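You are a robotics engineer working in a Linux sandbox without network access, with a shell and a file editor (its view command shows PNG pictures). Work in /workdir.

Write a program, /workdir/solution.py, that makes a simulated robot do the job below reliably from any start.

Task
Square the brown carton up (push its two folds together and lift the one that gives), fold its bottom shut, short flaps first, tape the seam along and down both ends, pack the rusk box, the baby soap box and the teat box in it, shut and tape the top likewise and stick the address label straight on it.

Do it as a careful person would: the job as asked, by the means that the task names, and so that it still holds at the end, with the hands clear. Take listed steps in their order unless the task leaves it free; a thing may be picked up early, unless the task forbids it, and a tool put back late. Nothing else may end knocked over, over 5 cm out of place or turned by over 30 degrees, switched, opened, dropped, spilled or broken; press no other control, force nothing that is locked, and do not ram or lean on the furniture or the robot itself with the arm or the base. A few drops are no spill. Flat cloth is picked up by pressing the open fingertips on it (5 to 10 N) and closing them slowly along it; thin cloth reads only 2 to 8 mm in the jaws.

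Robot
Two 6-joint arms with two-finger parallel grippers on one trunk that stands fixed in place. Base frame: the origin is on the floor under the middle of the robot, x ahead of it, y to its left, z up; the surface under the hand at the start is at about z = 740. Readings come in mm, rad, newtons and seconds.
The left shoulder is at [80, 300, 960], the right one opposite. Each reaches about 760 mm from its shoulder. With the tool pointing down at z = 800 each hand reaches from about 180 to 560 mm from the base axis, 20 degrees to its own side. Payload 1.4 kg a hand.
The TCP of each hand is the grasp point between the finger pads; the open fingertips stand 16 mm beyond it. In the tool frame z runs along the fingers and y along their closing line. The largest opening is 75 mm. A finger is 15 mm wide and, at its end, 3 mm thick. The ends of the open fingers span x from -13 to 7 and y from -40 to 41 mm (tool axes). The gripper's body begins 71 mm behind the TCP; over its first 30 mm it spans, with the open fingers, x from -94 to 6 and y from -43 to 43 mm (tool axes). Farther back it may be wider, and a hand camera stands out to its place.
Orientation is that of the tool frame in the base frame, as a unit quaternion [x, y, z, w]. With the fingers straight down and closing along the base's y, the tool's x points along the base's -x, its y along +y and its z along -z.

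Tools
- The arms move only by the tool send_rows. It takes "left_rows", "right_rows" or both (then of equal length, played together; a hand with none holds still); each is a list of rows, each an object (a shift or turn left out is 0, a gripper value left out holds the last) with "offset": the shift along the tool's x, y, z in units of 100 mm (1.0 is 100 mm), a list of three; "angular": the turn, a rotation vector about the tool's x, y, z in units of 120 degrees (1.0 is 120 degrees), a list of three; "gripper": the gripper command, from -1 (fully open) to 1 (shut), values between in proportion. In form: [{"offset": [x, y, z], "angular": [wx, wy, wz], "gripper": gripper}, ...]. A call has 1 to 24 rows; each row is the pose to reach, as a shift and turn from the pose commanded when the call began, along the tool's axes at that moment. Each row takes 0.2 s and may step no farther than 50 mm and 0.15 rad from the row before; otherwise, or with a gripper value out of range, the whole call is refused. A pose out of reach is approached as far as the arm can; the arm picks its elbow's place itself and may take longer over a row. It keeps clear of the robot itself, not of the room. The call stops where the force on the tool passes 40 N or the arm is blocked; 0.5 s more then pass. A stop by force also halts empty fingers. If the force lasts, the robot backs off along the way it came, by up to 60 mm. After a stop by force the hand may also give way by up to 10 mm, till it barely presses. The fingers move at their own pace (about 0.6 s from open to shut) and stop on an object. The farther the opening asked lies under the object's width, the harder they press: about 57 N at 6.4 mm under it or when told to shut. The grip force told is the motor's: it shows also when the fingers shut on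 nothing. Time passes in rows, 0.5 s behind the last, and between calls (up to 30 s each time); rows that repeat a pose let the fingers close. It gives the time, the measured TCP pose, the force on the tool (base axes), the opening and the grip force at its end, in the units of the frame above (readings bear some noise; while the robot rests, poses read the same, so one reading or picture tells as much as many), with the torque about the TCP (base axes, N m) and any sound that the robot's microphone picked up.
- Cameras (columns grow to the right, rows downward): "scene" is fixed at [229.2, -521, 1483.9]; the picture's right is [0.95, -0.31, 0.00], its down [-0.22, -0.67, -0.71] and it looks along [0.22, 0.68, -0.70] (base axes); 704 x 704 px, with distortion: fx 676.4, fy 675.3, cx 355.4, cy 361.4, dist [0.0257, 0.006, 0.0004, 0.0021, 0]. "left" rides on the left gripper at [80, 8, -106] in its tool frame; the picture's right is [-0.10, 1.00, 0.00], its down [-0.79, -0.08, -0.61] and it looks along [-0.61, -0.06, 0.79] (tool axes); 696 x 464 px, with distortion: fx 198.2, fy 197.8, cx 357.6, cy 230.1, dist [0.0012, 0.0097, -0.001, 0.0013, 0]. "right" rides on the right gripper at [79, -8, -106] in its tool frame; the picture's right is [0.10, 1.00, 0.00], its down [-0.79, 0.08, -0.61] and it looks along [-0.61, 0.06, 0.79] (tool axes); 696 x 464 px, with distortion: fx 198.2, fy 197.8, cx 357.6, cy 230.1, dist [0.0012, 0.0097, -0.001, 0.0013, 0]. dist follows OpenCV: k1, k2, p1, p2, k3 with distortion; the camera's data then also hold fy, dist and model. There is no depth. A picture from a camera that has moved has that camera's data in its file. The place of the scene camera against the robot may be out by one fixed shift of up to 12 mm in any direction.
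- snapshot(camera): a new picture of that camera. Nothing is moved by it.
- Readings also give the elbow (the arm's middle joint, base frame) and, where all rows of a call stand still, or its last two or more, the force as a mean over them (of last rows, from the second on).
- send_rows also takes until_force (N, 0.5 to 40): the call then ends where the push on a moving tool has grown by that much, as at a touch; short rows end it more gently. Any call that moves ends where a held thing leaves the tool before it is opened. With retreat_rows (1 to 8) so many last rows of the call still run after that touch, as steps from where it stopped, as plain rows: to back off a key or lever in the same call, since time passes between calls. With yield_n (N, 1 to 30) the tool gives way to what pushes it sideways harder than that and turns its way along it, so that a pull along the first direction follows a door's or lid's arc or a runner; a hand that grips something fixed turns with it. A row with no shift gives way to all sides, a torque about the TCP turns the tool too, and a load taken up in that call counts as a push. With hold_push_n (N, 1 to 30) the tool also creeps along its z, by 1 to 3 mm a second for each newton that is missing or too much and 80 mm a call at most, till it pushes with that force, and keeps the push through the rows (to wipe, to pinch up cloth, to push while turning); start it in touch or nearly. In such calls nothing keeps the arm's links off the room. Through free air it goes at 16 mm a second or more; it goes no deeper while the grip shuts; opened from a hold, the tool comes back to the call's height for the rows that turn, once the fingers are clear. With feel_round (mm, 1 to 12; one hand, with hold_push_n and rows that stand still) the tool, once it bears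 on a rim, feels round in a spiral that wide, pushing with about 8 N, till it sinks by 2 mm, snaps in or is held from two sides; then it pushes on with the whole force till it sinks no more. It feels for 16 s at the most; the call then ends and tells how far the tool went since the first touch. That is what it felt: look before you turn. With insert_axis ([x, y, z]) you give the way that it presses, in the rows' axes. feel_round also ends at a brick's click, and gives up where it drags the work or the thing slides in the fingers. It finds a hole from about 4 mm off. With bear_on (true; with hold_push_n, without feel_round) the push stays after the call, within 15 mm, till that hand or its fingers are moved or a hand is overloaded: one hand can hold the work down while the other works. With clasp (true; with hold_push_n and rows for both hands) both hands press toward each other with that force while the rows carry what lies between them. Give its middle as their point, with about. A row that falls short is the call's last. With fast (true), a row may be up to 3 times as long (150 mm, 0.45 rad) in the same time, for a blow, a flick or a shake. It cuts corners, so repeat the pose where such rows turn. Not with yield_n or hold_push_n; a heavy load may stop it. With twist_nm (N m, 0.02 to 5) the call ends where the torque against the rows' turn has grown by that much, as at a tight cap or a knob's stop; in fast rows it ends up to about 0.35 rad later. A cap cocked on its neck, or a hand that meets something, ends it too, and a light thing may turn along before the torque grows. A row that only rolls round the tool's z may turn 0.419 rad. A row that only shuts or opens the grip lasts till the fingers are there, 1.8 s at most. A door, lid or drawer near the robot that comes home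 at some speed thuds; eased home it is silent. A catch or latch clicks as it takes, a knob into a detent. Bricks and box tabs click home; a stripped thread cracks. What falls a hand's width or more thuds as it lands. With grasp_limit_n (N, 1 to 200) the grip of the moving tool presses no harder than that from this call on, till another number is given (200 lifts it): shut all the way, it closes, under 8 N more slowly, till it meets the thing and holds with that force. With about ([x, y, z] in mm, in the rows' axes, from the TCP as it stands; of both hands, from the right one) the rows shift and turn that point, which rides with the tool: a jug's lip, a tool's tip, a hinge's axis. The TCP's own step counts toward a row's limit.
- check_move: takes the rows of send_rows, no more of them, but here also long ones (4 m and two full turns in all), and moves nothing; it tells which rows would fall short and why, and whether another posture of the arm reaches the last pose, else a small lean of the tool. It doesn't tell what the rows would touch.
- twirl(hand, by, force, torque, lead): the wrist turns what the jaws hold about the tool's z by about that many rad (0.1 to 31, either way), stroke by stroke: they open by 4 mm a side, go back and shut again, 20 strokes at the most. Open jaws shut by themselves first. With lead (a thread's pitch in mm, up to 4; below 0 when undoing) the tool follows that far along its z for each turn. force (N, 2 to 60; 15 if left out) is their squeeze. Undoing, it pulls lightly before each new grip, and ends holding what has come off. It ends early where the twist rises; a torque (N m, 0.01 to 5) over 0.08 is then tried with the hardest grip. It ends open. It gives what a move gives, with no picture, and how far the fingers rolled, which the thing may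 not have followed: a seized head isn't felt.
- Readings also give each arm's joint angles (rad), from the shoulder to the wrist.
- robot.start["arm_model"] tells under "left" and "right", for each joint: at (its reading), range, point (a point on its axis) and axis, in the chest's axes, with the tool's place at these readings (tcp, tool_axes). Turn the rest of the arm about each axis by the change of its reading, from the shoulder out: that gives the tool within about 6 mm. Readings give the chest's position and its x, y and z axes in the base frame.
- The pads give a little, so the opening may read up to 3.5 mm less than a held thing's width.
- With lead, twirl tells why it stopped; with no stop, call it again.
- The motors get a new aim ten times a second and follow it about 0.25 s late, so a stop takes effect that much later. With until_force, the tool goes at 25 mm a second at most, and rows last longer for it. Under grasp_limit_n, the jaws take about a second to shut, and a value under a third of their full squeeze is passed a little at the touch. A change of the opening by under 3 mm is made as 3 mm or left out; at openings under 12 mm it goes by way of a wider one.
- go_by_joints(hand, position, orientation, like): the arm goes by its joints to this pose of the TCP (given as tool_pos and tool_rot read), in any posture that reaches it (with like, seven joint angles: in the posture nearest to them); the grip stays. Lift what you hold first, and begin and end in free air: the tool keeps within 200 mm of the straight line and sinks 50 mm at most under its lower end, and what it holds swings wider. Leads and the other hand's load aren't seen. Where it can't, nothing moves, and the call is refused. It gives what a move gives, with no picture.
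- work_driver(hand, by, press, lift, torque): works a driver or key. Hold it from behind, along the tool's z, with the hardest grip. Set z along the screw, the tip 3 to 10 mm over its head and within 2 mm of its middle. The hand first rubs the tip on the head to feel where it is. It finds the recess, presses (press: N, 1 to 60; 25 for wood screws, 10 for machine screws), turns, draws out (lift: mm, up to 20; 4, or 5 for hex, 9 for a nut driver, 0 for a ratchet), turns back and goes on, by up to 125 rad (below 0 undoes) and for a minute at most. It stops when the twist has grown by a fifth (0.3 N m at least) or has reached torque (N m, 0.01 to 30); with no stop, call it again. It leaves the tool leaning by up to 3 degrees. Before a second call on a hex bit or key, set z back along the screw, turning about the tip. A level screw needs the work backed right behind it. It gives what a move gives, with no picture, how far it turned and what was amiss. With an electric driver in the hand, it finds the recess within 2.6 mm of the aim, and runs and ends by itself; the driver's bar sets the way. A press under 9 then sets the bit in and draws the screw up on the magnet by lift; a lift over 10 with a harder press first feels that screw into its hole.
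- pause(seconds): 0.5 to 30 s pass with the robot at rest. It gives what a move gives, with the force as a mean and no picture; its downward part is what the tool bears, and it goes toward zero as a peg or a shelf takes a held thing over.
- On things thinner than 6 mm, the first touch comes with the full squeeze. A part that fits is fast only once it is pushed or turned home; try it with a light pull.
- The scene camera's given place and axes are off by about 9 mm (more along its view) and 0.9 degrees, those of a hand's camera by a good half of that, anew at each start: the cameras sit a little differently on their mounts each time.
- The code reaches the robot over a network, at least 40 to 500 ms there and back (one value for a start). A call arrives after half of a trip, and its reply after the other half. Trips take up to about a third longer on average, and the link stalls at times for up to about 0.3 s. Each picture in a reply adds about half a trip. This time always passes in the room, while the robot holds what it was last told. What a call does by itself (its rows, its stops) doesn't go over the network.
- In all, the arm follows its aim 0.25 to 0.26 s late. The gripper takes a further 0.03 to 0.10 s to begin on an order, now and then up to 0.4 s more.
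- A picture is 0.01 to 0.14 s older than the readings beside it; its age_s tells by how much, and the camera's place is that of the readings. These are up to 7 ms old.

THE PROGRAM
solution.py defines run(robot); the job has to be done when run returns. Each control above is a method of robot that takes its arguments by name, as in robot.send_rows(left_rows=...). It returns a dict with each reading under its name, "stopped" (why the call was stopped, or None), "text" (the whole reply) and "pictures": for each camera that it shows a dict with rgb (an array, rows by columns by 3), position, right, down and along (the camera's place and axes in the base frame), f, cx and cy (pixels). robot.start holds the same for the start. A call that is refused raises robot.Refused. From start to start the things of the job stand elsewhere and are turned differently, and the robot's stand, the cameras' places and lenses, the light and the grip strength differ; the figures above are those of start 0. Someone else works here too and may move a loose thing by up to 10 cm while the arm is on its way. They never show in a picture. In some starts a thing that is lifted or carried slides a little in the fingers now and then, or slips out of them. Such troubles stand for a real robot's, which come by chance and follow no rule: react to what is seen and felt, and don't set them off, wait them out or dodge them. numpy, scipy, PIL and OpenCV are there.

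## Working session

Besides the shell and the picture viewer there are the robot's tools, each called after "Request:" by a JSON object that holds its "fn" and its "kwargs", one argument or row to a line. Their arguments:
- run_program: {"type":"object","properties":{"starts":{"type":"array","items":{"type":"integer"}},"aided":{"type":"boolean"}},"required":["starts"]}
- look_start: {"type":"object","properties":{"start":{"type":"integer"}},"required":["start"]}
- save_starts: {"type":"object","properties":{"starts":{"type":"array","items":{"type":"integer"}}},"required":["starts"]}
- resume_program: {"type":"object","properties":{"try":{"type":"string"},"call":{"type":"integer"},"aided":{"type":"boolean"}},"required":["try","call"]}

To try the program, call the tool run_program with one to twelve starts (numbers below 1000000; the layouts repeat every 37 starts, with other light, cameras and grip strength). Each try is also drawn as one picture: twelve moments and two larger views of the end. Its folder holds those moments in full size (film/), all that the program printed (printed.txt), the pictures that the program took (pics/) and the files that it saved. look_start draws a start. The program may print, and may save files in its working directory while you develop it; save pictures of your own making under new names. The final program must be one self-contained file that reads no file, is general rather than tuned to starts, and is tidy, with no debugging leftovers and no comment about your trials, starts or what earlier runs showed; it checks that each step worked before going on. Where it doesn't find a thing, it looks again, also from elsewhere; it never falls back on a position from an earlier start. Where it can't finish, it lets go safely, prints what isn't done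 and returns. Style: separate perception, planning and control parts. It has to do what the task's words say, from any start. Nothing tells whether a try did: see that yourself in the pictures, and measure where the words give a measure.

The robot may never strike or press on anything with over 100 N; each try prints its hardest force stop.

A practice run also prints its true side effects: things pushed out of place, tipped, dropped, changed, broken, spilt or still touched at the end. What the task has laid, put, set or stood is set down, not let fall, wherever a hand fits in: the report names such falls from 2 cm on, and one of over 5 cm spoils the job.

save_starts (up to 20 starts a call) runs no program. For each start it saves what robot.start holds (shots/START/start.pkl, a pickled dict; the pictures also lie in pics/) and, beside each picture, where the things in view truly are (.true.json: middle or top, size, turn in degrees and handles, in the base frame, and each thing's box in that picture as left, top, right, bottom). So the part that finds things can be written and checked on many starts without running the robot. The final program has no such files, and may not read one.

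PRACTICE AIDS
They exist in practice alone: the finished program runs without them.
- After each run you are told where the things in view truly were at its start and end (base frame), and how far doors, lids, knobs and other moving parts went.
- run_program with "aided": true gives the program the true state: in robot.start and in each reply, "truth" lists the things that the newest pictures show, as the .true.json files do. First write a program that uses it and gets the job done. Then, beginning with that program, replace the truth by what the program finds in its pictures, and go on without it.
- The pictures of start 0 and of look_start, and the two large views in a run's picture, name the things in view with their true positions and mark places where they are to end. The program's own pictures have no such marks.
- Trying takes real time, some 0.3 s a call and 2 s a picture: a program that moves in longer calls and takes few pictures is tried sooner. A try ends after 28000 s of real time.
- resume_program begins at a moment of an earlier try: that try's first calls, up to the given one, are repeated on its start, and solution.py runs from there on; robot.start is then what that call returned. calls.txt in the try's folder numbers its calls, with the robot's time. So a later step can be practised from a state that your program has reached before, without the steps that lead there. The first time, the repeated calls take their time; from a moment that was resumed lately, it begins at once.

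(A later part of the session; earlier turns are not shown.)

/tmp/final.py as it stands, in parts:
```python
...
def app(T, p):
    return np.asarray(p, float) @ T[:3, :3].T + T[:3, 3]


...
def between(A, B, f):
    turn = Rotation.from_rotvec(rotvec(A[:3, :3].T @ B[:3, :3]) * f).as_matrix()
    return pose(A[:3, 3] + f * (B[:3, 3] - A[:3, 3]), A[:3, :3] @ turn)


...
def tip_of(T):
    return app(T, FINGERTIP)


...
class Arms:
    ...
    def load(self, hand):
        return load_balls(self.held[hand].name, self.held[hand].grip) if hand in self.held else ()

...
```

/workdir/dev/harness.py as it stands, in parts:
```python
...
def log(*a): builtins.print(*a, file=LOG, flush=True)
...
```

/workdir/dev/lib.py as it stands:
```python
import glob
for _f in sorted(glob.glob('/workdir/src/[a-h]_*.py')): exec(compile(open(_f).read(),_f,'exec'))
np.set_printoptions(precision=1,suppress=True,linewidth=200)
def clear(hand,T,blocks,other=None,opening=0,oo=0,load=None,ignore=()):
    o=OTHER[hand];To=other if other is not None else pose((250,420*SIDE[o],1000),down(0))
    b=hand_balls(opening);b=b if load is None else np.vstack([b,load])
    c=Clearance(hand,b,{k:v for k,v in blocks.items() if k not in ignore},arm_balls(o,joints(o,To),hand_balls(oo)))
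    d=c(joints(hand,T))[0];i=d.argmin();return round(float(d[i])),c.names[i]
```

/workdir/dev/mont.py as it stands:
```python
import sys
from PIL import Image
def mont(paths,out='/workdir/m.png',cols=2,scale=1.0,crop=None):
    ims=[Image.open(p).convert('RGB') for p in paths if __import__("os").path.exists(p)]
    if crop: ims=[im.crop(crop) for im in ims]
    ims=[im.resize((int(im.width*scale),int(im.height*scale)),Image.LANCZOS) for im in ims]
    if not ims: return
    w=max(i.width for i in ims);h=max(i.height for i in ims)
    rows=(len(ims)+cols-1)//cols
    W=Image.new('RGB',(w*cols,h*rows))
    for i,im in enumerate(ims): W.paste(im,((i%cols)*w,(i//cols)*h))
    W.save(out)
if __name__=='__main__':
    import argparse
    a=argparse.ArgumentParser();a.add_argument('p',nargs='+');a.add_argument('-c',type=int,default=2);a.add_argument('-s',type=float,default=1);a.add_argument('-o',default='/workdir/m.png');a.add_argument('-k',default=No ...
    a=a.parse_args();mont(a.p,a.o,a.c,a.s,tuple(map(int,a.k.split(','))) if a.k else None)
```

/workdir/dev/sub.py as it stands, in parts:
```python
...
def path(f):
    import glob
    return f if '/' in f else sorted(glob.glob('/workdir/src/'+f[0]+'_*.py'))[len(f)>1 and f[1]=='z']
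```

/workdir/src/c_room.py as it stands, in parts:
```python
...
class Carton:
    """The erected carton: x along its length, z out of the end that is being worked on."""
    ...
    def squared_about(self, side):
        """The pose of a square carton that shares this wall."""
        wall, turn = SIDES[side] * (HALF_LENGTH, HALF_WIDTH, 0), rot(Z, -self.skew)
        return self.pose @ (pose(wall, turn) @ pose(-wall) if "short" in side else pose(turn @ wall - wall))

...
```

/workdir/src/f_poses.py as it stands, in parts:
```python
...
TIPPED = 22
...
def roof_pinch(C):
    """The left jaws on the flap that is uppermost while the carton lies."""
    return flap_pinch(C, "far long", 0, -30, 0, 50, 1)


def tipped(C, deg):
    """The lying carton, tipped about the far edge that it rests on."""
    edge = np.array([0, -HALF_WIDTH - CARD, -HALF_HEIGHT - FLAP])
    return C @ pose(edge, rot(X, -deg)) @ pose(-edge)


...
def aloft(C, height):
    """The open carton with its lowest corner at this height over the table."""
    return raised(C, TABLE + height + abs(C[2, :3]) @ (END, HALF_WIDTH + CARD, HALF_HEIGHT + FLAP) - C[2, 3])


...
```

Request:
{"fn": "run_program", "kwargs": {
  "starts": [1,15,18,14,17,19,21,22],
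  "aided": true
}}

```text
start 1: the program ran to its end; ended at 989 s after 491 calls; force stops 0; side effects: none; picture: runs/095_start1/film.png
truly, at the start (base frame, mm): brown carton middle [312.0, -163.0, 742.0], turned -135.0 degrees; rusk box middle [385.0, 76.0, 760.0], turned -127.0 degrees; brown carton inside top [280.0, -132.0, 818.0], turned -135.0 degrees; baby soap box middle [467.0, -15.0, 756.0], turned -135.0 degrees; teat box middle [554.0, 120.0, 760.0], turned -138.0 degrees; address label middle [573.0, -92.0, 815.0], turned -135.0 degrees; brown carton front top flap middle [375.0, -226.0, 742.0], turned to 0.0 degrees (shut 90.0, open 0.0); brown carton left top flap middle [397.0, -199.0, 748.0], turned to 0.0 degrees (shut 90.0, open 0.0); brown carton left wall middle [337.0, -139.0, 748.0], turned to 2.0 degrees (shut 90.0, open 0.0); brown carton back top flap middle [269.0, -332.0, 751.0], turned to 0.0 degrees (shut 90.0, open 0.0); brown carton back wall middle [206.0, -269.0, 751.0], turned to 178.0 degrees (shut 90.0, open 0.0); brown carton left bottom flap middle [277.0, -79.0, 748.0], turned to 0.0 degrees (shut 90.0, open 0.0); brown carton front bottom flap middle [249.0, -101.0, 742.0], turned to 0.0 degrees (shut 90.0, open 0.0); brown carton back bottom flap middle [143.0, -207.0, 751.0], turned to 0.0 degrees (shut 90.0, open 0.0); carton leaflet middle [518.0, -472.0, 873.0], turned -134.0 degrees; label feeder middle [591.0, -110.0, 777.0], turned -135.0 degrees
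truly, at the end (base frame, mm): brown carton middle [331.0, -158.0, 792.0], turned 119.0 degrees; rusk box middle [371.0, -158.0, 767.0], turned 119.0 degrees; brown carton inside top [398.0, -121.0, 748.0], turned 119.0 degrees; baby soap box middle [429.0, -115.0, 762.0], turned 120.0 degrees; teat box middle [381.0, -145.0, 807.0], turned -65.0 degrees; address label middle [573.0, -92.0, 815.0], turned -135.0 degrees; brown carton left top flap middle [450.0, -216.0, 877.0], turned to 0.8 degrees (shut 90.0, open 0.0); carton leaflet middle [518.0, -472.0, 873.0], turned -134.0 degrees; blue tape gun middle [262.0, -437.0, 769.0], turned -130.0 degrees; brown carton left wall middle [451.0, -216.0, 793.0], turned to 87.4 degrees (shut 90.0, open 0.0); brown carton front top flap middle [330.0, -158.0, 881.0], turned to -0.9 degrees (shut 90.0, open 0.0); brown carton left bottom flap middle [431.0, -183.0, 746.0], turned to 89.7 degrees (shut 90.0, open 0.0); brown carton front bottom flap middle [365.0, -139.0, 742.0], turned to 89.9 degrees (shut 90.0, open 0.0); brown carton back top flap middle [475.0, -71.0, 879.0], turned to -22.1 degrees (shut 90.0, open 0.0); brown carton right top flap middle [362.0, -53.0, 843.0], turned to 84.7 degrees (shut 90.0, open 0.0); brown carton back wall middle [463.0, -78.0, 793.0], turned to 92.6 degrees (shut 90.0, open 0.0)
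truly, parts that move: brown carton front top flap turns from 90 (shut) to 0 (open) degrees: 0 at the start, -1 to 1 on the way, -0.9 at the end; brown carton left top flap turns from 90 (shut) to 0 (open) degrees: 0 at the start, -1.6 to 11.7 on the way, 0.8 at the end; brown carton left wall turns from 90 (shut) to 0 (open) degrees: 2 at the start, 2 to 135 on the way, 87.4 at the end; brown carton back top flap turns from 90 (shut) to 0 (open) degrees: 0 at the start, -22.3 to 0.6 on the way, -22.1 at the end; brown carton back wall turns from 90 (shut) to 0 (open) degrees: 178 at the start, 45 to 178 on the way, 92.6 at the end; brown carton left bottom flap turns from 90 (shut) to 0 (open) degrees: 0 at the start, -9.1 to 157.2 on the way, 89.7 at the end; brown carton front bottom flap turns from 90 (shut) to 0 (open) degrees: 0 at the start, -3.5 to 90.3 on the way, 89.9 at the end; brown carton back bottom flap turns from 90 (shut) to 0 (open) degrees: 0 at the start, -1.2 to 90.3 on the way, 89.9 at the end
Trying to fold the top: the jaws did not get the flap
Trying to fold the top: the jaws did not get the flap
Trying to fold the top: the jaws did not get the flap
Trying to fold the top: the jaws did not get the flap

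start 15: the program ran to its end; ended at 1043 s after 579 calls; force stops 0; side effects: none; picture: runs/095_start15/film.png
truly, at the start (base frame, mm): brown carton middle [312.0, -163.0, 742.0], turned -135.0 degrees; rusk box middle [395.0, 68.0, 760.0], turned -137.0 degrees; brown carton inside top [280.0, -132.0, 818.0], turned -135.0 degrees; baby soap box middle [467.0, -15.0, 756.0], turned -135.0 degrees; teat box middle [565.0, 126.0, 760.0], turned 120.0 degrees; address label middle [573.0, -92.0, 815.0], turned -135.0 degrees; brown carton left top flap middle [397.0, -199.0, 748.0], turned to 0.0 degrees (shut 90.0, open 0.0); brown carton front top flap middle [375.0, -226.0, 742.0], turned to 0.0 degrees (shut 90.0, open 0.0); brown carton left wall middle [337.0, -139.0, 748.0], turned to 2.0 degrees (shut 90.0, open 0.0); brown carton back top flap middle [269.0, -332.0, 751.0], turned to 0.0 degrees (shut 90.0, open 0.0); brown carton back wall middle [206.0, -269.0, 751.0], turned to 178.0 degrees (shut 90.0, open 0.0); brown carton left bottom flap middle [277.0, -79.0, 748.0], turned to 0.0 degrees (shut 90.0, open 0.0); brown carton front bottom flap middle [249.0, -101.0, 742.0], turned to 0.0 degrees (shut 90.0, open 0.0); brown carton back bottom flap middle [143.0, -207.0, 751.0], turned to 0.0 degrees (shut 90.0, open 0.0); carton leaflet middle [532.0, -455.0, 873.0], turned -136.0 degrees; label feeder middle [591.0, -110.0, 777.0], turned -135.0 degrees
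truly, at the end (base frame, mm): brown carton middle [338.0, -265.0, 792.0], turned 133.0 degrees; address label middle [377.0, -245.0, 845.0], turned -138.0 degrees; brown carton left top flap middle [444.0, -266.0, 839.0], turned to 89.9 degrees (shut 90.0, open 0.0); brown carton front top flap middle [365.0, -239.0, 843.0], turned to 90.2 degrees (shut 90.0, open 0.0); brown carton left wall middle [470.0, -293.0, 792.0], turned to 89.7 degrees (shut 90.0, open 0.0); carton leaflet middle [532.0, -455.0, 873.0], turned -136.0 degrees; brown carton back top flap middle [421.0, -185.0, 843.0], turned to 90.3 degrees (shut 90.0, open 0.0); brown carton right top flap middle [343.0, -159.0, 839.0], turned to 89.9 degrees (shut 90.0, open 0.0); brown carton back wall middle [449.0, -159.0, 792.0], turned to 90.3 degrees (shut 90.0, open 0.0); brown carton back bottom flap middle [421.0, -185.0, 742.0], turned to 90.0 degrees (shut 90.0, open 0.0); brown carton right wall middle [317.0, -131.0, 792.0], turned to 89.7 degrees (shut 90.0, open 0.0); label feeder middle [591.0, -110.0, 777.0], turned -135.0 degrees; blue tape gun middle [39.0, -511.0, 769.0], turned -27.0 degrees
truly, parts that move: brown carton left top flap turns from 90 (shut) to 0 (open) degrees: 0 at the start, -0.6 to 90 on the way, 89.9 at the end; brown carton front top flap turns from 90 (shut) to 0 (open) degrees: 0 at the start, -2.2 to 90.3 on the way, 90.2 at the end; brown carton left wall turns from 90 (shut) to 0 (open) degrees: 2 at the start, 2 to 135 on the way, 89.7 at the end; brown carton back top flap turns from 90 (shut) to 0 (open) degrees: 0 at the start, 0 to 90.3 on the way, 90.3 at the end; brown carton back wall turns from 90 (shut) to 0 (open) degrees: 178 at the start, 45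 to 178 on the way, 90.3 at the end; brown carton left bottom flap turns from 90 (shut) to 0 (open) degrees: 0 at the start, -9.2 to 157.7 on the way, 89.7 at the end; brown carton front bottom flap turns from 90 (shut) to 0 (open) degrees: 0 at the start, -1.5 to 90.3 on the way, 90 at the end; brown carton back bottom flap turns from 90 (shut) to 0 (open) degrees: 0 at the start, -1.3 to 90.3 on the way, 90 at the end

start 18: the program ran to its end; ended at 1275 s after 602 calls; force stops 0; side effects: none; picture: runs/095_start18/film.png
truly, at the start (base frame, mm): brown carton middle [312.0, -163.0, 742.0], turned -135.0 degrees; rusk box middle [396.0, 64.0, 760.0], turned -121.0 degrees; brown carton inside top [280.0, -132.0, 818.0], turned -135.0 degrees; baby soap box middle [467.0, -15.0, 756.0], turned -135.0 degrees; teat box middle [553.0, 100.0, 760.0], turned 162.0 degrees; address label middle [573.0, -92.0, 815.0], turned -135.0 degrees; brown carton left wall middle [337.0, -139.0, 748.0], turned to 2.0 degrees (shut 90.0, open 0.0); brown carton left bottom flap middle [277.0, -79.0, 748.0], turned to 0.0 degrees (shut 90.0, open 0.0); brown carton front bottom flap middle [249.0, -101.0, 742.0], turned to 0.0 degrees (shut 90.0, open 0.0); brown carton left top flap middle [397.0, -199.0, 748.0], turned to 0.0 degrees (shut 90.0, open 0.0); brown carton front top flap middle [375.0, -226.0, 742.0], turned to 0.0 degrees (shut 90.0, open 0.0); brown carton back wall middle [206.0, -269.0, 751.0], turned to 178.0 degrees (shut 90.0, open 0.0); brown carton back bottom flap middle [143.0, -207.0, 751.0], turned to 0.0 degrees (shut 90.0, open 0.0); brown carton back top flap middle [269.0, -332.0, 751.0], turned to 0.0 degrees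 (shut 90.0, open 0.0); label feeder middle [591.0, -110.0, 777.0], turned -135.0 degrees; carton leaflet middle [492.0, -481.0, 873.0], turned -134.0 degrees
truly, at the end (base frame, mm): brown carton middle [335.0, -259.0, 792.0], turned 134.0 degrees; address label middle [369.0, -227.0, 845.0], turned -138.0 degrees; brown carton left top flap middle [439.0, -258.0, 839.0], turned to 89.9 degrees (shut 90.0, open 0.0); brown carton front top flap middle [363.0, -232.0, 843.0], turned to 90.2 degrees (shut 90.0, open 0.0); carton leaflet middle [492.0, -481.0, 873.0], turned -134.0 degrees; brown carton left wall middle [466.0, -284.0, 792.0], turned to 87.5 degrees (shut 90.0, open 0.0); brown carton back top flap middle [414.0, -174.0, 843.0], turned to 90.2 degrees (shut 90.0, open 0.0); brown carton right top flap middle [339.0, -149.0, 839.0], turned to 89.9 degrees (shut 90.0, open 0.0); brown carton back wall middle [442.0, -148.0, 792.0], turned to 92.5 degrees (shut 90.0, open 0.0); brown carton right wall middle [311.0, -123.0, 792.0], turned to 87.5 degrees (shut 90.0, open 0.0); label feeder middle [591.0, -110.0, 777.0], turned -135.0 degrees; blue tape gun middle [7.0, -510.0, 769.0], turned -23.0 degrees
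truly, parts that move: brown carton left wall turns from 90 (shut) to 0 (open) degrees: 2 at the start, 2 to 135 on the way, 87.5 at the end; brown carton left bottom flap turns from 90 (shut) to 0 (open) degrees: 0 at the start, -9.8 to 158.6 on the way, 89.7 at the end; brown carton front bottom flap turns from 90 (shut) to 0 (open) degrees: 0 at the start, -2.2 to 90.3 on the way, 90 at the end; brown carton left top flap turns from 90 (shut) to 0 (open) degrees: 0 at the start, -0.2 to 90.8 on the way, 89.9 at the end; brown carton front top flap turns from 90 (shut) to 0 (open) degrees: 0 at the start, -2.6 to 90.3 on the way, 90.2 at the end; brown carton back wall turns from 90 (shut) to 0 (open) degrees: 178 at the start, 45 to 178 on the way, 92.5 at the end; brown carton back bottom flap turns from 90 (shut) to 0 (open) degrees: 0 at the start, -1.1 to 90.3 on the way, 90 at the end; brown carton back top flap turns from 90 (shut) to 0 (open) degrees: 0 at the start, 0 to 90.3 on the way, 90.2 at the end
Trying to pack the rusk box: there is no room for the fingers round the rusk box

start 14: the program ran to its end; ended at 927 s after 529 calls; force stops 0; side effects: none; picture: runs/095_start14/film.png
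truly, at the start (base frame, mm): brown carton middle [386.0, -45.0, 742.0], turned -90.0 degrees; rusk box middle [296.0, 170.0, 760.0], turned -90.0 degrees; brown carton inside top [341.0, -45.0, 818.0], turned -90.0 degrees; baby soap box middle [391.0, 170.0, 756.0], turned -90.0 degrees; teat box middle [365.0, 344.0, 760.0], turned -52.0 degrees; address label middle [520.0, 190.0, 815.0], turned -90.0 degrees; brown carton left bottom flap middle [301.0, -10.0, 748.0], turned to 0.0 degrees (shut 90.0, open 0.0); brown carton front bottom flap middle [297.0, -45.0, 742.0], turned to 0.0 degrees (shut 90.0, open 0.0); brown carton left wall middle [386.0, -10.0, 748.0], turned to 2.0 degrees (shut 90.0, open 0.0); brown carton back bottom flap middle [297.0, -195.0, 751.0], turned to 0.0 degrees (shut 90.0, open 0.0); brown carton back wall middle [386.0, -195.0, 751.0], turned to 178.0 degrees (shut 90.0, open 0.0); brown carton right bottom flap middle [301.0, -230.0, 744.0], turned to -0.0 degrees (shut 90.0, open 0.0); brown carton left top flap middle [471.0, -10.0, 748.0], turned to 0.0 degrees (shut 90.0, open 0.0); brown carton right wall middle [386.0, -230.0, 744.0], turned to 2.0 degrees (shut 90.0, open 0.0); brown carton front top flap middle [475.0, -45.0, 742.0], turned to 0.0 degrees (shut 90.0, open 0.0); label feeder middle [546.0, 190.0, 777.0], turned -90.0 degrees
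truly, at the end (base frame, mm): brown carton middle [414.0, -128.0, 792.0], turned 131.0 degrees; address label middle [452.0, -94.0, 845.0], turned -139.0 degrees; blue tape gun middle [428.0, -486.0, 769.0], turned 3.0 degrees; brown carton front top flap middle [443.0, -103.0, 843.0], turned to 90.3 degrees (shut 90.0, open 0.0); brown carton left top flap middle [520.0, -133.0, 839.0], turned to 90.0 degrees (shut 90.0, open 0.0); brown carton left wall middle [545.0, -161.0, 792.0], turned to 89.3 degrees (shut 90.0, open 0.0); label feeder middle [545.0, 190.0, 777.0], turned -90.0 degrees; brown carton front bottom flap middle [443.0, -103.0, 742.0], turned to 90.0 degrees (shut 90.0, open 0.0); brown carton back top flap middle [500.0, -51.0, 843.0], turned to 90.2 degrees (shut 90.0, open 0.0); brown carton right wall middle [398.0, 7.0, 792.0], turned to 89.3 degrees (shut 90.0, open 0.0); brown carton right top flap middle [423.0, -21.0, 839.0], turned to 90.0 degrees (shut 90.0, open 0.0); brown carton back wall middle [529.0, -26.0, 792.0], turned to 90.7 degrees (shut 90.0, open 0.0); carton leaflet middle [740.0, -163.0, 873.0], turned -90.0 degrees
truly, parts that move: brown carton left bottom flap turns from 90 (shut) to 0 (open) degrees: 0 at the start, -9.2 to 159.5 on the way, 89.7 at the end; brown carton front bottom flap turns from 90 (shut) to 0 (open) degrees: 0 at the start, -2.4 to 90.3 on the way, 90 at the end; brown carton left wall turns from 90 (shut) to 0 (open) degrees: 2 at the start, 2 to 135 on the way, 89.3 at the end; brown carton back bottom flap turns from 90 (shut) to 0 (open) degrees: 0 at the start, -0.4 to 90.3 on the way, 90 at the end; brown carton back wall turns from 90 (shut) to 0 (open) degrees: 178 at the start,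 45 to 178 on the way, 90.7 at the end; brown carton right bottom flap turns from 90 (shut) to 0 (open) degrees: -0 at the start, -0 to 90.7 on the way, 89.7 at the end; brown carton left top flap turns from 90 (shut) to 0 (open) degrees: 0 at the start, -1.6 to 92.9 on the way, 90 at the end; brown carton right wall turns from 90 (shut) to 0 (open) degrees: 2 at the start, 2 to 135 on the way, 89.3 at the end
Trying to fetch the tape gun: stopped in row 4 (right hand): the held thing left the tool; the commanded pose is now the measured one

start 17: the program ran to its end; ended at 1031 s after 526 calls; force stops 0; side effects: none; picture: runs/095_start17/film.png
truly, at the start (base frame, mm): brown carton middle [434.0, -53.0, 742.0], turned -90.0 degrees; rusk box middle [329.0, 179.0, 760.0], turned -83.0 degrees; brown carton inside top [390.0, -53.0, 818.0], turned -90.0 degrees; baby soap box middle [441.0, 170.0, 756.0], turned -90.0 degrees; teat box middle [441.0, 357.0, 760.0], turned -100.0 degrees; address label middle [570.0, 190.0, 815.0], turned -90.0 degrees; brown carton front bottom flap middle [345.0, -53.0, 742.0], turned to 0.0 degrees (shut 90.0, open 0.0); brown carton left bottom flap middle [349.0, -18.0, 748.0], turned to 0.0 degrees (shut 90.0, open 0.0); brown carton back bottom flap middle [345.0, -203.0, 751.0], turned to 0.0 degrees (shut 90.0, open 0.0); brown carton left wall middle [434.0, -18.0, 748.0], turned to 2.0 degrees (shut 90.0, open 0.0); brown carton back wall middle [433.0, -203.0, 751.0], turned to 178.0 degrees (shut 90.0, open 0.0); brown carton right bottom flap middle [348.0, -238.0, 744.0], turned to -0.0 degrees (shut 90.0, open 0.0); brown carton right wall middle [433.0, -238.0, 744.0], turned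 to 2.0 degrees (shut 90.0, open 0.0); brown carton left top flap middle [519.0, -18.0, 748.0], turned to 0.0 degrees (shut 90.0, open 0.0); brown carton front top flap middle [523.0, -53.0, 742.0], turned to 0.0 degrees (shut 90.0, open 0.0); brown carton back top flap middle [522.0, -203.0, 751.0], turned to 0.0 degrees (shut 90.0, open 0.0)
truly, at the end (base frame, mm): brown carton middle [419.0, -134.0, 792.0], turned 133.0 degrees; address label middle [457.0, -105.0, 845.0], turned -138.0 degrees; blue tape gun middle [474.0, -466.0, 769.0], turned 5.0 degrees; brown carton front top flap middle [447.0, -108.0, 843.0], turned to 90.3 degrees (shut 90.0, open 0.0); brown carton left top flap middle [523.0, -135.0, 839.0], turned to 89.9 degrees (shut 90.0, open 0.0); brown carton left wall middle [549.0, -162.0, 792.0], turned to 88.4 degrees (shut 90.0, open 0.0); brown carton front bottom flap middle [447.0, -108.0, 742.0], turned to 90.0 degrees (shut 90.0, open 0.0); label feeder middle [596.0, 190.0, 777.0], turned -90.0 degrees; brown carton back top flap middle [501.0, -52.0, 843.0], turned to 90.2 degrees (shut 90.0, open 0.0); brown carton right top flap middle [425.0, -25.0, 839.0], turned to 90.0 degrees (shut 90.0, open 0.0); brown carton right wall middle [398.0, 2.0, 792.0], turned to 88.4 degrees (shut 90.0, open 0.0); brown carton back wall middle [529.0, -27.0, 792.0], turned to 91.7 degrees (shut 90.0, open 0.0)
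truly, parts that move: brown carton front bottom flap turns from 90 (shut) to 0 (open) degrees: 0 at the start, -1.1 to 90.3 on the way, 90 at the end; brown carton left bottom flap turns from 90 (shut) to 0 (open) degrees: 0 at the start, -8.9 to 158 on the way, 89.7 at the end; brown carton back bottom flap turns from 90 (shut) to 0 (open) degrees: 0 at the start, -1 to 90.3 on the way, 90 at the end; brown carton left wall turns from 90 (shut) to 0 (open) degrees: 2 at the start, 2 to 135 on the way, 88.4 at the end; brown carton back wall turns from 90 (shut) to 0 (open) degrees: 178 at the start, 45 to 178 on the way, 91.7 at the end; brown carton right bottom flap turns from 90 (shut) to 0 (open) degrees: -0 at the start, -0 to 90.7 on the way, 89.7 at the end; brown carton right wall turns from 90 (shut) to 0 (open) degrees: 2 at the start, 2 to 135 on the way, 88.4 at the end; brown carton left top flap turns from 90 (shut) to 0 (open) degrees: 0 at the start, -1.8 to 93.4 on the way, 89.9 at the end

start 19: the program ran to its end; ended at 1005 s after 570 calls; force stops 0; side effects: none; picture: runs/095_start19/film.png
truly, at the start (base frame, mm): brown carton middle [478.0, -12.0, 742.0], turned -89.0 degrees; rusk box middle [396.0, 220.0, 760.0], turned -90.0 degrees; brown carton inside top [433.0, -12.0, 818.0], turned -89.0 degrees; baby soap box middle [491.0, 220.0, 756.0], turned -90.0 degrees; teat box middle [463.0, 378.0, 760.0], turned -105.0 degrees; address label middle [620.0, 240.0, 815.0], turned -90.0 degrees; brown carton front bottom flap middle [389.0, -13.0, 742.0], turned to 0.0 degrees (shut 90.0, open 0.0); brown carton left bottom flap middle [393.0, 23.0, 748.0], turned to 0.0 degrees (shut 90.0, open 0.0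); brown carton back bottom flap middle [391.0, -163.0, 751.0], turned to 0.0 degrees (shut 90.0, open 0.0); brown carton right bottom flap middle [395.0, -198.0, 744.0], turned to -0.0 degrees (shut 90.0, open 0.0); brown carton left wall middle [478.0, 23.0, 748.0], turned to 2.0 degrees (shut 90.0, open 0.0); brown carton back wall middle [480.0, -162.0, 751.0], turned to 178.0 degrees (shut 90.0, open 0.0); brown carton right wall middle [480.0, -197.0, 744.0], turned to 2.0 degrees (shut 90.0, open 0.0); brown carton left top flap middle [563.0, 24.0, 748.0], turned to 0.0 degrees (shut 90.0, open 0.0); brown carton front top flap middle [567.0, -11.0, 742.0], turned to 0.0 degrees (shut 90.0, open 0.0); brown carton back top flap middle [568.0, -161.0, 751.0], turned to 0.0 degrees (shut 90.0, open 0.0)
truly, at the end (base frame, mm): brown carton middle [410.0, -124.0, 792.0], turned 132.0 degrees; address label middle [448.0, -96.0, 846.0], turned -138.0 degrees; blue tape gun middle [545.0, -411.0, 769.0], turned -1.0 degrees; brown carton front top flap middle [438.0, -98.0, 843.0], turned to 90.3 degrees (shut 90.0, open 0.0); brown carton left top flap middle [516.0, -127.0, 839.0], turned to 89.9 degrees (shut 90.0, open 0.0); brown carton left wall middle [542.0, -155.0, 792.0], turned to 89.5 degrees (shut 90.0, open 0.0); brown carton front bottom flap middle [438.0, -98.0, 742.0], turned to 90.0 degrees (shut 90.0, open 0.0); brown carton back top flap middle [495.0, -46.0, 843.0], turned to 90.2 degrees (shut 90.0, open 0.0); brown carton right wall middle [391.0, 11.0, 792.0], turned to 89.5 degrees (shut 90.0, open 0.0); brown carton right top flap middle [417.0, -17.0, 839.0], turned to 90.0 degrees (shut 90.0, open 0.0); label feeder middle [646.0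, 240.0, 777.0], turned -90.0 degrees; brown carton back wall middle [523.0, -20.0, 792.0], turned to 90.5 degrees (shut 90.0, open 0.0)
truly, parts that move: brown carton front bottom flap turns from 90 (shut) to 0 (open) degrees: 0 at the start, -1.2 to 90.3 on the way, 90 at the end; brown carton left bottom flap turns from 90 (shut) to 0 (open) degrees: 0 at the start, -9.3 to 157.9 on the way, 89.7 at the end; brown carton back bottom flap turns from 90 (shut) to 0 (open) degrees: 0 at the start, -0.9 to 90.3 on the way, 90 at the end; brown carton right bottom flap turns from 90 (shut) to 0 (open) degrees: -0 at the start, -0 to 90 on the way, 89.7 at the end; brown carton left wall turns from 90 (shut) to 0 (open) degrees: 2 at the start, 2 to 135 on the way, 89.5 at the end; brown carton back wall turns from 90 (shut) to 0 (open) degrees: 178 at the start, 45 to 178 on the way, 90.5 at the end; brown carton right wall turns from 90 (shut) to 0 (open) degrees: 2 at the start, 2 to 135 on the way, 89.5 at the end; brown carton left top flap turns from 90 (shut) to 0 (open) degrees: 0 at the start, -1.3 to 92.2 on the way, 89.9 at the end
Trying to put the tape gun back: stopped in row 5 (right hand): the held thing left the tool; the commanded pose is now the measured one

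start 21: the program ran to its end; ended at 908 s after 515 calls; force stops 0; side effects: none; picture: runs/095_start21/film.png
truly, at the start (base frame, mm): rusk box middle [374.0, 173.0, 760.0], turned -95.0 degrees; brown carton inside top [441.0, -45.0, 818.0], turned -90.0 degrees; baby soap box middle [491.0, 170.0, 756.0], turned -90.0 degrees; teat box middle [464.0, 339.0, 760.0], turned -71.0 degrees; address label middle [620.0, 190.0, 815.0], turned -90.0 degrees; brown carton front bottom flap middle [397.0, -45.0, 742.0], turned to 0.0 degrees (shut 90.0, open 0.0); brown carton left bottom flap middle [401.0, -10.0, 748.0], turned to 0.0 degrees (shut 90.0, open 0.0); brown carton back bottom flap middle [397.0, -195.0, 751.0], turned to 0.0 degrees (shut 90.0, open 0.0); brown carton left wall middle [486.0, -10.0, 748.0], turned to 2.0 degrees (shut 90.0, open 0.0); brown carton right bottom flap middle [401.0, -230.0, 744.0], turned to -0.0 degrees (shut 90.0, open 0.0); brown carton back wall middle [486.0, -195.0, 751.0], turned to 178.0 degrees (shut 90.0, open 0.0); brown carton right wall middle [486.0, -230.0, 744.0], turned to 2.0 degrees (shut 90.0, open 0.0); brown carton left top flap middle [571.0, -10.0, 748.0], turned to 0.0 degrees (shut 90.0, open 0.0); brown carton front top flap middle [575.0, -45.0, 742.0], turned to 0.0 degrees (shut 90.0, open 0.0); brown carton back top flap middle [575.0, -195.0, 751.0], turned to 0.0 degrees (shut 90.0, open 0.0); brown carton right top flap middle [571.0, -230.0, 744.0], turned to -0.0 degrees (shut 90.0, open 0.0)
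truly, at the end (base frame, mm): brown carton middle [413.0, -127.0, 792.0], turned 131.0 degrees; address label middle [446.0, -95.0, 845.0], turned -139.0 degrees; blue tape gun middle [516.0, -482.0, 769.0], turned 13.0 degrees; brown carton front top flap middle [442.0, -102.0, 843.0], turned to 90.3 degrees (shut 90.0, open 0.0); brown carton left top flap middle [518.0, -131.0, 839.0], turned to 89.9 degrees (shut 90.0, open 0.0); brown carton left wall middle [544.0, -159.0, 792.0], turned to 88.6 degrees (shut 90.0, open 0.0); brown carton front bottom flap middle [442.0, -102.0, 742.0], turned to 90.0 degrees (shut 90.0, open 0.0); brown carton back top flap middle [497.0, -48.0, 843.0], turned to 90.2 degrees (shut 90.0, open 0.0); brown carton right wall middle [395.0, 9.0, 792.0], turned to 88.6 degrees (shut 90.0, open 0.0); brown carton right top flap middle [421.0, -19.0, 839.0], turned to 90.0 degrees (shut 90.0, open 0.0); label feeder middle [646.0, 190.0, 777.0], turned -90.0 degrees; brown carton back wall middle [526.0, -23.0, 792.0], turned to 91.4 degrees (shut 90.0, open 0.0)
truly, parts that move: brown carton front bottom flap turns from 90 (shut) to 0 (open) degrees: 0 at the start, -1.7 to 90.3 on the way, 90 at the end; brown carton left bottom flap turns from 90 (shut) to 0 (open) degrees: 0 at the start, -9.1 to 159.9 on the way, 89.7 at the end; brown carton back bottom flap turns from 90 (shut) to 0 (open) degrees: 0 at the start, -0.8 to 90.3 on the way, 90 at the end; brown carton left wall turns from 90 (shut) to 0 (open) degrees: 2 at the start, 2 to 135 on the way, 88.6 at the end; brown carton right bottom flap turns from 90 (shut) to 0 (open) degrees: -0 at the start, -0 to 93.5 on the way, 89.7 at the end; brown carton back wall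 turns from 90 (shut) to 0 (open) degrees: 178 at the start, 45 to 178 on the way, 91.4 at the end; brown carton right wall turns from 90 (shut) to 0 (open) degrees: 2 at the start, 2 to 135 on the way, 88.6 at the end; brown carton left top flap turns from 90 (shut) to 0 (open) degrees: 0 at the start, -1.9 to 92.4 on the way, 89.9 at the end

start 22: the program ran to its end; ended at 1072 s after 513 calls; force stops 0; side effects: none; picture: runs/095_start22/film.png
truly, at the start (base frame, mm): brown carton middle [486.0, -45.0, 742.0], turned -90.0 degrees; rusk box middle [387.0, 178.0, 760.0], turned -95.0 degrees; brown carton inside top [441.0, -45.0, 818.0], turned -90.0 degrees; baby soap box middle [491.0, 170.0, 756.0], turned -90.0 degrees; teat box middle [495.0, 357.0, 760.0], turned -76.0 degrees; address label middle [620.0, 190.0, 815.0], turned -90.0 degrees; brown carton front bottom flap middle [397.0, -45.0, 742.0], turned to 0.0 degrees (shut 90.0, open 0.0); brown carton left bottom flap middle [401.0, -10.0, 748.0], turned to 0.0 degrees (shut 90.0, open 0.0); brown carton back bottom flap middle [397.0, -195.0, 751.0], turned to 0.0 degrees (shut 90.0, open 0.0); brown carton right bottom flap middle [401.0, -230.0, 744.0], turned to -0.0 degrees (shut 90.0, open 0.0); brown carton left wall middle [486.0, -10.0, 748.0], turned to 2.0 degrees (shut 90.0, open 0.0); brown carton back wall middle [486.0, -195.0, 751.0], turned to 178.0 degrees (shut 90.0, open 0.0); brown carton right wall middle [486.0, -230.0, 744.0], turned to 2.0 degrees (shut 90.0, open 0.0); label feeder middle [646.0, 190.0, 777.0], turned -90.0 degrees; brown carton left top flap middle [571.0, -10.0, 748.0], turned to 0.0 degrees (shut 90.0, open 0.0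); brown carton front top flap middle [575.0, -45.0, 742.0], turned to 0.0 degrees (shut 90.0, open 0.0)
truly, at the end (base frame, mm): brown carton middle [418.0, -130.0, 792.0], turned 132.0 degrees; address label middle [454.0, -98.0, 845.0], turned -138.0 degrees; blue tape gun middle [550.0, -473.0, 769.0], turned -1.0 degrees; brown carton front top flap middle [446.0, -105.0, 843.0], turned to 90.3 degrees (shut 90.0, open 0.0); brown carton left top flap middle [522.0, -133.0, 839.0], turned to 89.9 degrees (shut 90.0, open 0.0); brown carton left wall middle [549.0, -160.0, 792.0], turned to 88.5 degrees (shut 90.0, open 0.0); brown carton front bottom flap middle [446.0, -105.0, 742.0], turned to 90.0 degrees (shut 90.0, open 0.0); brown carton back top flap middle [501.0, -50.0, 843.0], turned to 90.2 degrees (shut 90.0, open 0.0); brown carton right wall middle [398.0, 5.0, 792.0], turned to 88.5 degrees (shut 90.0, open 0.0); brown carton right top flap middle [425.0, -22.0, 839.0], turned to 89.9 degrees (shut 90.0, open 0.0); cooktop dial middle [70.0, 609.0, 887.0], turned to 210.0 degrees (shut 210.0, open 0.0); label feeder middle [646.0, 190.0, 777.0], turned -90.0 degrees; brown carton back wall middle [529.0, -25.0, 792.0], turned to 91.5 degrees (shut 90.0, open 0.0)
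truly, parts that move: brown carton front bottom flap turns from 90 (shut) to 0 (open) degrees: 0 at the start, -1.2 to 90.3 on the way, 90 at the end; brown carton left bottom flap turns from 90 (shut) to 0 (open) degrees: 0 at the start, -9.6 to 159.2 on the way, 89.7 at the end; brown carton back bottom flap turns from 90 (shut) to 0 (open) degrees: 0 at the start, -0.9 to 90.3 on the way, 90 at the end; brown carton right bottom flap turns from 90 (shut) to 0 (open) degrees: -0 at the start, -0 to 95.6 on the way, 89.7 at the end; brown carton left wall turns from 90 (shut) to 0 (open) degrees: 2 at the start, 2 to 135 on the way, 88.5 at the end; brown carton back wall turns from 90 (shut) to 0 (open) degrees: 178 at the start, 45 to 178 on the way, 91.5 at the end; brown carton right wall turns from 90 (shut) to 0 (open) degrees: 2 at the start, 2 to 135 on the way, 88.5 at the end; brown carton left top flap turns from 90 (shut) to 0 (open) degrees: 0 at the start, -1.7 to 93.4 on the way, 89.9 at the end
```

```bash
cd /workdir; awk '/== pack the teat/,/TROUBLE/' runs/095_start1/log.txt | sed 's/ [a-z]b=90//g' | cut -c1-130; grep -h " tape [lr]" runs/095_*/log.txt | awk '{printf "%s%s ",$3,$4}'; python3 dev/mont.py runs/095_start1/near_short.png $(ls runs/095_start1/trouble*.png | head -1) -c 2 -s 0.9
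```

```text
== pack the teat box: call 391 t 800
@394 fold_end r cart [22,22,12,10,8,7] [0,-1,0]~10 [-3,3,-2,-1,-6]
@397 carry r cart [24,24,15,17,16,6] [1,2,0]~8 [-3,3,-2,-2,-10]
@400 glance carry r cart [30,29] [1,1] [1,2,0]~8
[827] dragged Re[-3,2,-3]F[0,-1,4] bt=-21 lw=87 d[-4,-2,0] -1.0deg t90
@404 carry l cart [25,25,24,9,6,10] [3,-2,0]~2 [-2,1,-1,-1,-20]
[836] pinched Re[-3,2,-3]F[-1,-1,4] w2.7 w2.7 bt=-21 lw=87 d[-3,-2,0] 0.1deg t90
[838] carried Le[-2,3,1]F[1,-1,-2] Re[-4,0,-3]F[0,-1,3] bt=-21 lt=9 lw=87 rt=-9 d[-6,-3,0] -2.0deg t90
[843] near short 16 miss 4 Le[-7,17,-4]F[2,-4,-3] Re[1,-4,-1]F[-2,1,3] bt=-21 lt=9 lw=87 rt=13 d[-5,-2,1] -1.0deg t90
[844] near short 32 miss 3 Le[-8,19,-5]F[3,-5,-5] Re[3,-6,-1]F[-2,2,3] bt=-21 lt=10 lw=87 rt=26 d[-4,-3,1] -1.0deg t90
[846] near short 48 miss 2 Le[-5,15,-4]F[2,-5,-5] Re[2,-4,-1]F[-2,1,4] bt=-21 lt=10 lw=87 rt=46 d[-4,-2,0] -1.0deg t90
[847] near short 64 miss 2 Le[-2,11,-2]F[2,-5,-5] Re[1,-3,-2]F[-2,1,4] bt=-21 lt=10 lw=87 rt=64 d[-4,-2,1] -1.0deg t90
[849] near short 80 miss 3 Le[0,8,0]F[1,-3,-4] bt=-21 lt=10 lw=87 rt=82 d[-4,-2,1] -1.0deg t90
[854] shut Le[-1,-6,4]F[1,1,-3] bt=-21 lt=10 lw=87 rt=80 d[-4,-2,1] -1.0deg t90
[857] near short 100 miss 2 Le[4,-12,5]F[0,3,-1] Re[-3,2,-3]F[-1,-1,4] bt=-21 lt=10 lw=88 rt=100 d[-4,-1,0] -1.0deg t90
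[860] near short 130 miss 7 Le[6,-8,4]F[-1,2,0] Re[-7,5,-5]F[0,-2,4] bt=-21 lt=9 lw=88 rt=133 d[-6,-2,0] -2.0deg t90
[862] near short 163 miss 2 Le[9,-13,4]F[-1,2,-2] Re[-10,8,-6]F[1,-4,4] bt=-21 lt=9 lw=88 rt=157 d[-5,-2,0] -2.0deg t90
TROUBLE @429 the jaws did not get the flap fold_end:2100 fold_short_flaps:1880 pinch:1854 shut_on:1653
l1.00 l1.00 r1.00 l1.00 l1.00 r1.00 l1.00 l1.00 r1.00 l1.00 l1.00 r1.00 l1.00 l1.00 r1.00 l1.00 l1.00 r1.00 l1.00 l1.00 r1.00 l1.00 l1.00 r1.00 l1.00 l1.00 r1.00 l1.00 l1.00 r1.00 l1.00 l1.00 r1.00 l1.00 l1.00 r1.00 l1.00 l1.00 r1.00 l1.00 l1.00 r1.00 l1.00 l1.00 r1.00 
```

View /workdir/m.png

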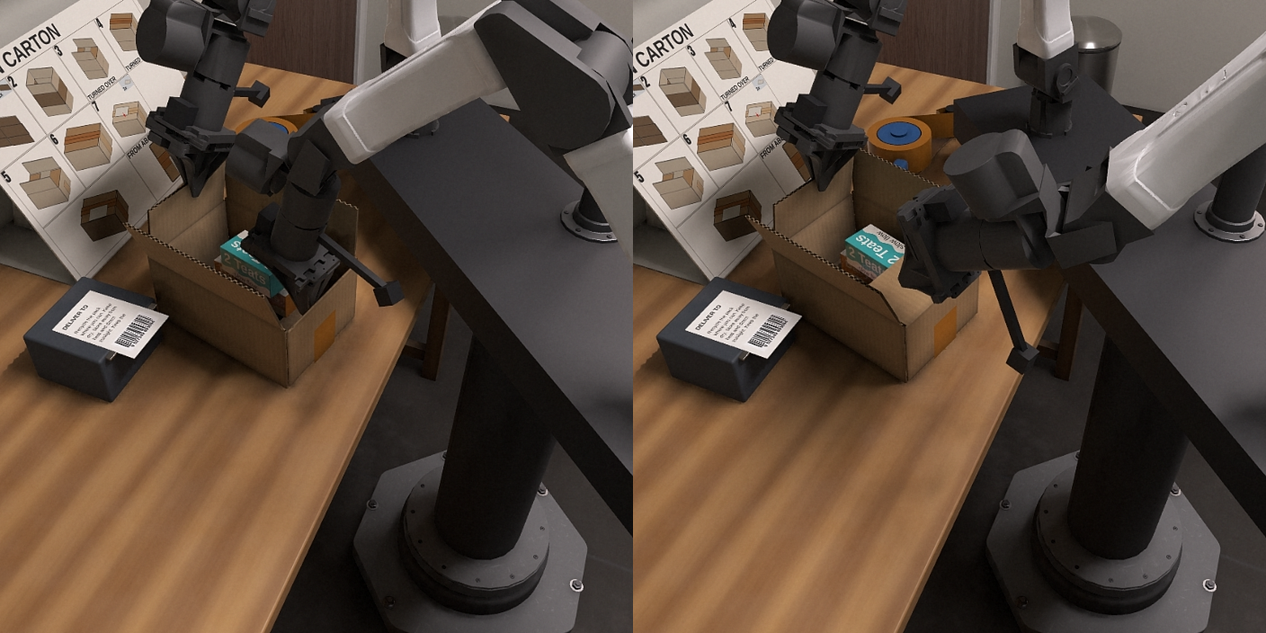

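```bash
cd /workdir; grep -n -B7 -A2 -m1 "bt=-" runs/095_start1/log.txt | cut -c1-170; grep -c "[bflr]t=-[12][0-9]" runs/09[2-5]*/log.txt | grep -v ":0"; grep -h "hold_seam l cart" runs/095*/log.txt | awk '{printf "%s%s ",substr($5,1,7),$7}'; grep -h "landing 40" runs/095*/log.txt | grep -o "[bflr][bt]=[0-8][0-9]" | tr '\n' ' '
```

```text
45-[272] 138  Re[-2,-16,-2]F[7,-16] w135 t0 [0,3,8] -89.0
46-[277] 90  Re[3,-3,-5]F[-1,3] w82 t0 [2,18,8] -90.0
47-[279] 90  Re[0,-26,46]F[-3,7] w81 t0 [2,18,8] -90.0
48-@120 square_up l cart [26,17,24,19,4,5] [0,-11,-3]~13 [1,0,0,0,0]
49-== square the carton up: call 120 t 286
50-@122 stand_on_top l cart [33,24,13,8] [-3,-1,-2]~2 [11,-2,0,0,0]
51-@125 glance stand_on_top l cart [38,39,21] [1,2] [-3,-1,-2]~2
52:[307] down bt=-22 lw=80 d[-6,-1,2] 0.0deg t89
53-[310] stood bt=-22 lw=80 d[-6,1,-2] -1.0deg t92
54-== stand it on its top: call 130 t 310
runs/093_start33/log.txt:1
runs/094_start18/log.txt:1
runs/095_start1/log.txt:51
[32,27,[1,90,90,39,50] [37,27,[0,90,90,38,52] [37,30,[-2,90,90,38,51] [34,33,[-2,90,90,38,51] [33,28,[0,90,90,39,51] [36,27,[2,90,90,39,52] [34,31,[-2,90,90,38,53] [37,29,[2,90,90,39,52] [34,13,[-3,90,90,38,52] [35,29,[1,90,90,39,51] [38,34,[-1,90,90,39,50] [41,32,[1,90,90,38,52] [37,32,[-2,90,90,38,52] [36,28,[0,90,90,39,52] [36,29,[-2,90,90,38,52] bb=53 fb=38 lb=88 rb=89 bb=53 fb=41 lb=88 rb=89 bt=52 ft=39 lt=87 rt=88 bb=52 fb=41 lb=88 rb=88 bt=51 ft=41 lt=87 rt=87 bb=53 fb=40 lb=88 rb=89 bt=53 ft=39 lt=88 rt=88 bb=53 fb=40 lb=88 rb=89 bt=53 ft=39 lt=88 rt=89 bb=52 fb=41 lb=88 rb=88 bt=51 ft=40 lt=87 rt=87 bb=53 fb=42 lb=88 rb=89 bt=53 ft=40 lt=88 rt=88 bb=52 fb=40 lb=88 rb=88 bt=53 ft=39 lt=88 rt=88 
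```

```bash
cd /workdir; grep -h "[bflr]t=-[12][0-9]" runs/093_start33/log.txt runs/094_start18/log.txt | cut -c1-150; for r in runs/09[2-5]*; do grep -m1 "\] down" $r/log.txt | sed "s/^\[[0-9]*\] down/${r#runs/}/" ; done | cut -c1-90; cat > /tmp/x.py <<'EOF'
import sys; sys.path.insert(0,'/workdir/dev')
from lab import *
import pickle
for run,c in (('095_start1',125),('095_start14',None)):
    if not c: c=int([l for l in open(f'/workdir/runs/{run}/log.txt') if 'glance stand' in l][0].split()[0][1:])
    st=pickle.load(open(f'/workdir/runs/{run}/st/{c}.pkl','rb'));K=Carton(None,0);vars(K).update(st['carton']);start=K.squared_about('far long');end=st['job']['layout']['standing']
    way=[start]+[aloft(between(tipped(start,TIPPED),end,f),15) for f in np.linspace(0,1,7)]+[end]
    for C in way: print(tip_of(roof_pinch(C)).round(),'far top edge',app(C,[(-110,77,-126.5),(110,77,-126.5)]).round().tolist(),'tilt',round(np.degrees(np.arccos(C[2,2]))))
EOF
python3 /tmp/x.py
```

```text
[876] carried Le[-5,3,1]F[2,-1,-4] Re[-3,2,0]F[1,-1,-1] bb=90 fb=90 lb=90 lt=9 lw=87 rb=90 rt=-10 d[-4,-2,1] -2.0deg t90
[905] carried Le[-3,2,2]F[2,-1,-5] Re[-2,2,-1]F[1,0,0] fb=90 lb=90 lt=9 lw=89 rb=90 rt=-10 d[-5,-2,0] -1.0deg t90
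092_start0 Le[2,2,-2]F[-1,0,2] lw=81 d[-3,1,0] 0.0deg t90
092_start1 Le[-1,2,-2]F[0,0,1] lw=80 d[-6,1,2] -1.0deg t89
092_start10 lw=79 d[-5,3,1] -1.0deg t89
092_start11 Re[-3,2,-2]F[1,-1,4] lw=79 d[-5,-1,0] 0.0deg t90
092_start15 Re[5,0,0]F[-1,0,0] lw=80 d[-1,3,2] -1.0deg t89
092_start2 lw=78 d[-1,3,0] 0.0deg t90
092_start33 lw=78 d[0,2,2] 0.0deg t88
093_start33 Le[-2,3,-3]F[0,-1,1] lw=80 d[-3,-2,1] 0.0deg t89
094_start1 Le[-2,3,0]F[1,-1,-2] lw=80 d[-7,4,4] -1.0deg t87
094_start15 lw=79 d[-1,5,2] -1.0deg t89
094_start18 lw=81 d[-5,6,2] -1.0deg t88
094_start44 lw=79 d[-6,0,0] 0.0deg t90
094_start45 Le[0,1,3]F[1,-1,-3] lw=82 d[-4,3,0] -1.0deg t90
094_start46 lw=78 d[-3,3,2] -1.0deg t89
094_start49 lw=80 d[-3,2,0] 1.0deg t90
094_start50 Le[0,3,-2]F[0,0,1] Re[-2,1,-3]F[1,0,5] lw=80 d[-2,1,0] 0.0deg t90
095_start1 bt=-22 lw=80 d[-6,-1,2] 0.0deg t89
095_start14 lw=79 d[0,3,0] 0.0deg t89
095_start15 Le[0,3,-2]F[-1,0,1] lw=80 d[-3,3,2] -1.0deg t89
095_start17 lw=81 d[-1,1,0] 0.0deg t90
095_start18 Le[-1,2,-2]F[0,0,1] lw=81 d[-3,3,2] 0.0deg t89
095_start19 lw=79 d[-1,4,0] 0.0deg t90
095_start21 Le[1,3,-1]F[-1,0,1] lw=80 d[0,2,0] 0.0deg t90
095_start22 lw=80 d[-2,2,0] 0.0deg t90
[263. -56. 891.] far top edge [[489.0, 56.0, 891.0], [492.0, -164.0, 891.0]] tilt 90
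[338. -55. 984.] far top edge [[547.0, 57.0, 899.0], [550.0, -163.0, 899.0]] tilt 68
[ 357.  -67. 1014.] far top edge [[536.0, 56.0, 885.0], [557.0, -163.0, 896.0]] tilt 57
[ 376.  -75. 1033.] far top edge [[516.0, 51.0, 866.0], [559.0, -164.0, 883.0]] tilt 46
[ 396.  -82. 1039.] far top edge [[491.0, 44.0, 842.0], [554.0, -166.0, 861.0]] tilt 34
[ 415.  -87. 1032.] far top edge [[460.0, 33.0, 815.0], [544.0, -170.0, 832.0]] tilt 23
[ 432.  -91. 1013.] far top edge [[425.0, 18.0, 785.0], [528.0, -176.0, 796.0]] tilt 11/tmp/x.py:8: RuntimeWarning: invalid value encountered in arccos
  for C in way: print(tip_of(roof_pinch(C)).round(),'far top edge',app(C,[(-110,77,-126.5),(110,77,-126.5)]).round().tolist(),'tilt',round(np.degrees(np.arccos(C[2,2]))))
Traceback (most recent call last):
  File "/tmp/x.py", line 8, in <module>
    for C in way: print(tip_of(roof_pinch(C)).round(),'far top edge',app(C,[(-110,77,-126.5),(110,77,-126.5)]).round().tolist(),'tilt',round(np.degrees(np.arccos(C[2,2]))))
                                                                                                                                       ~~~~~^^^^^^^^^^^^^^^^^^^^^^^^^^^^^^^
ValueError: cannot convert float NaN to integer
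```

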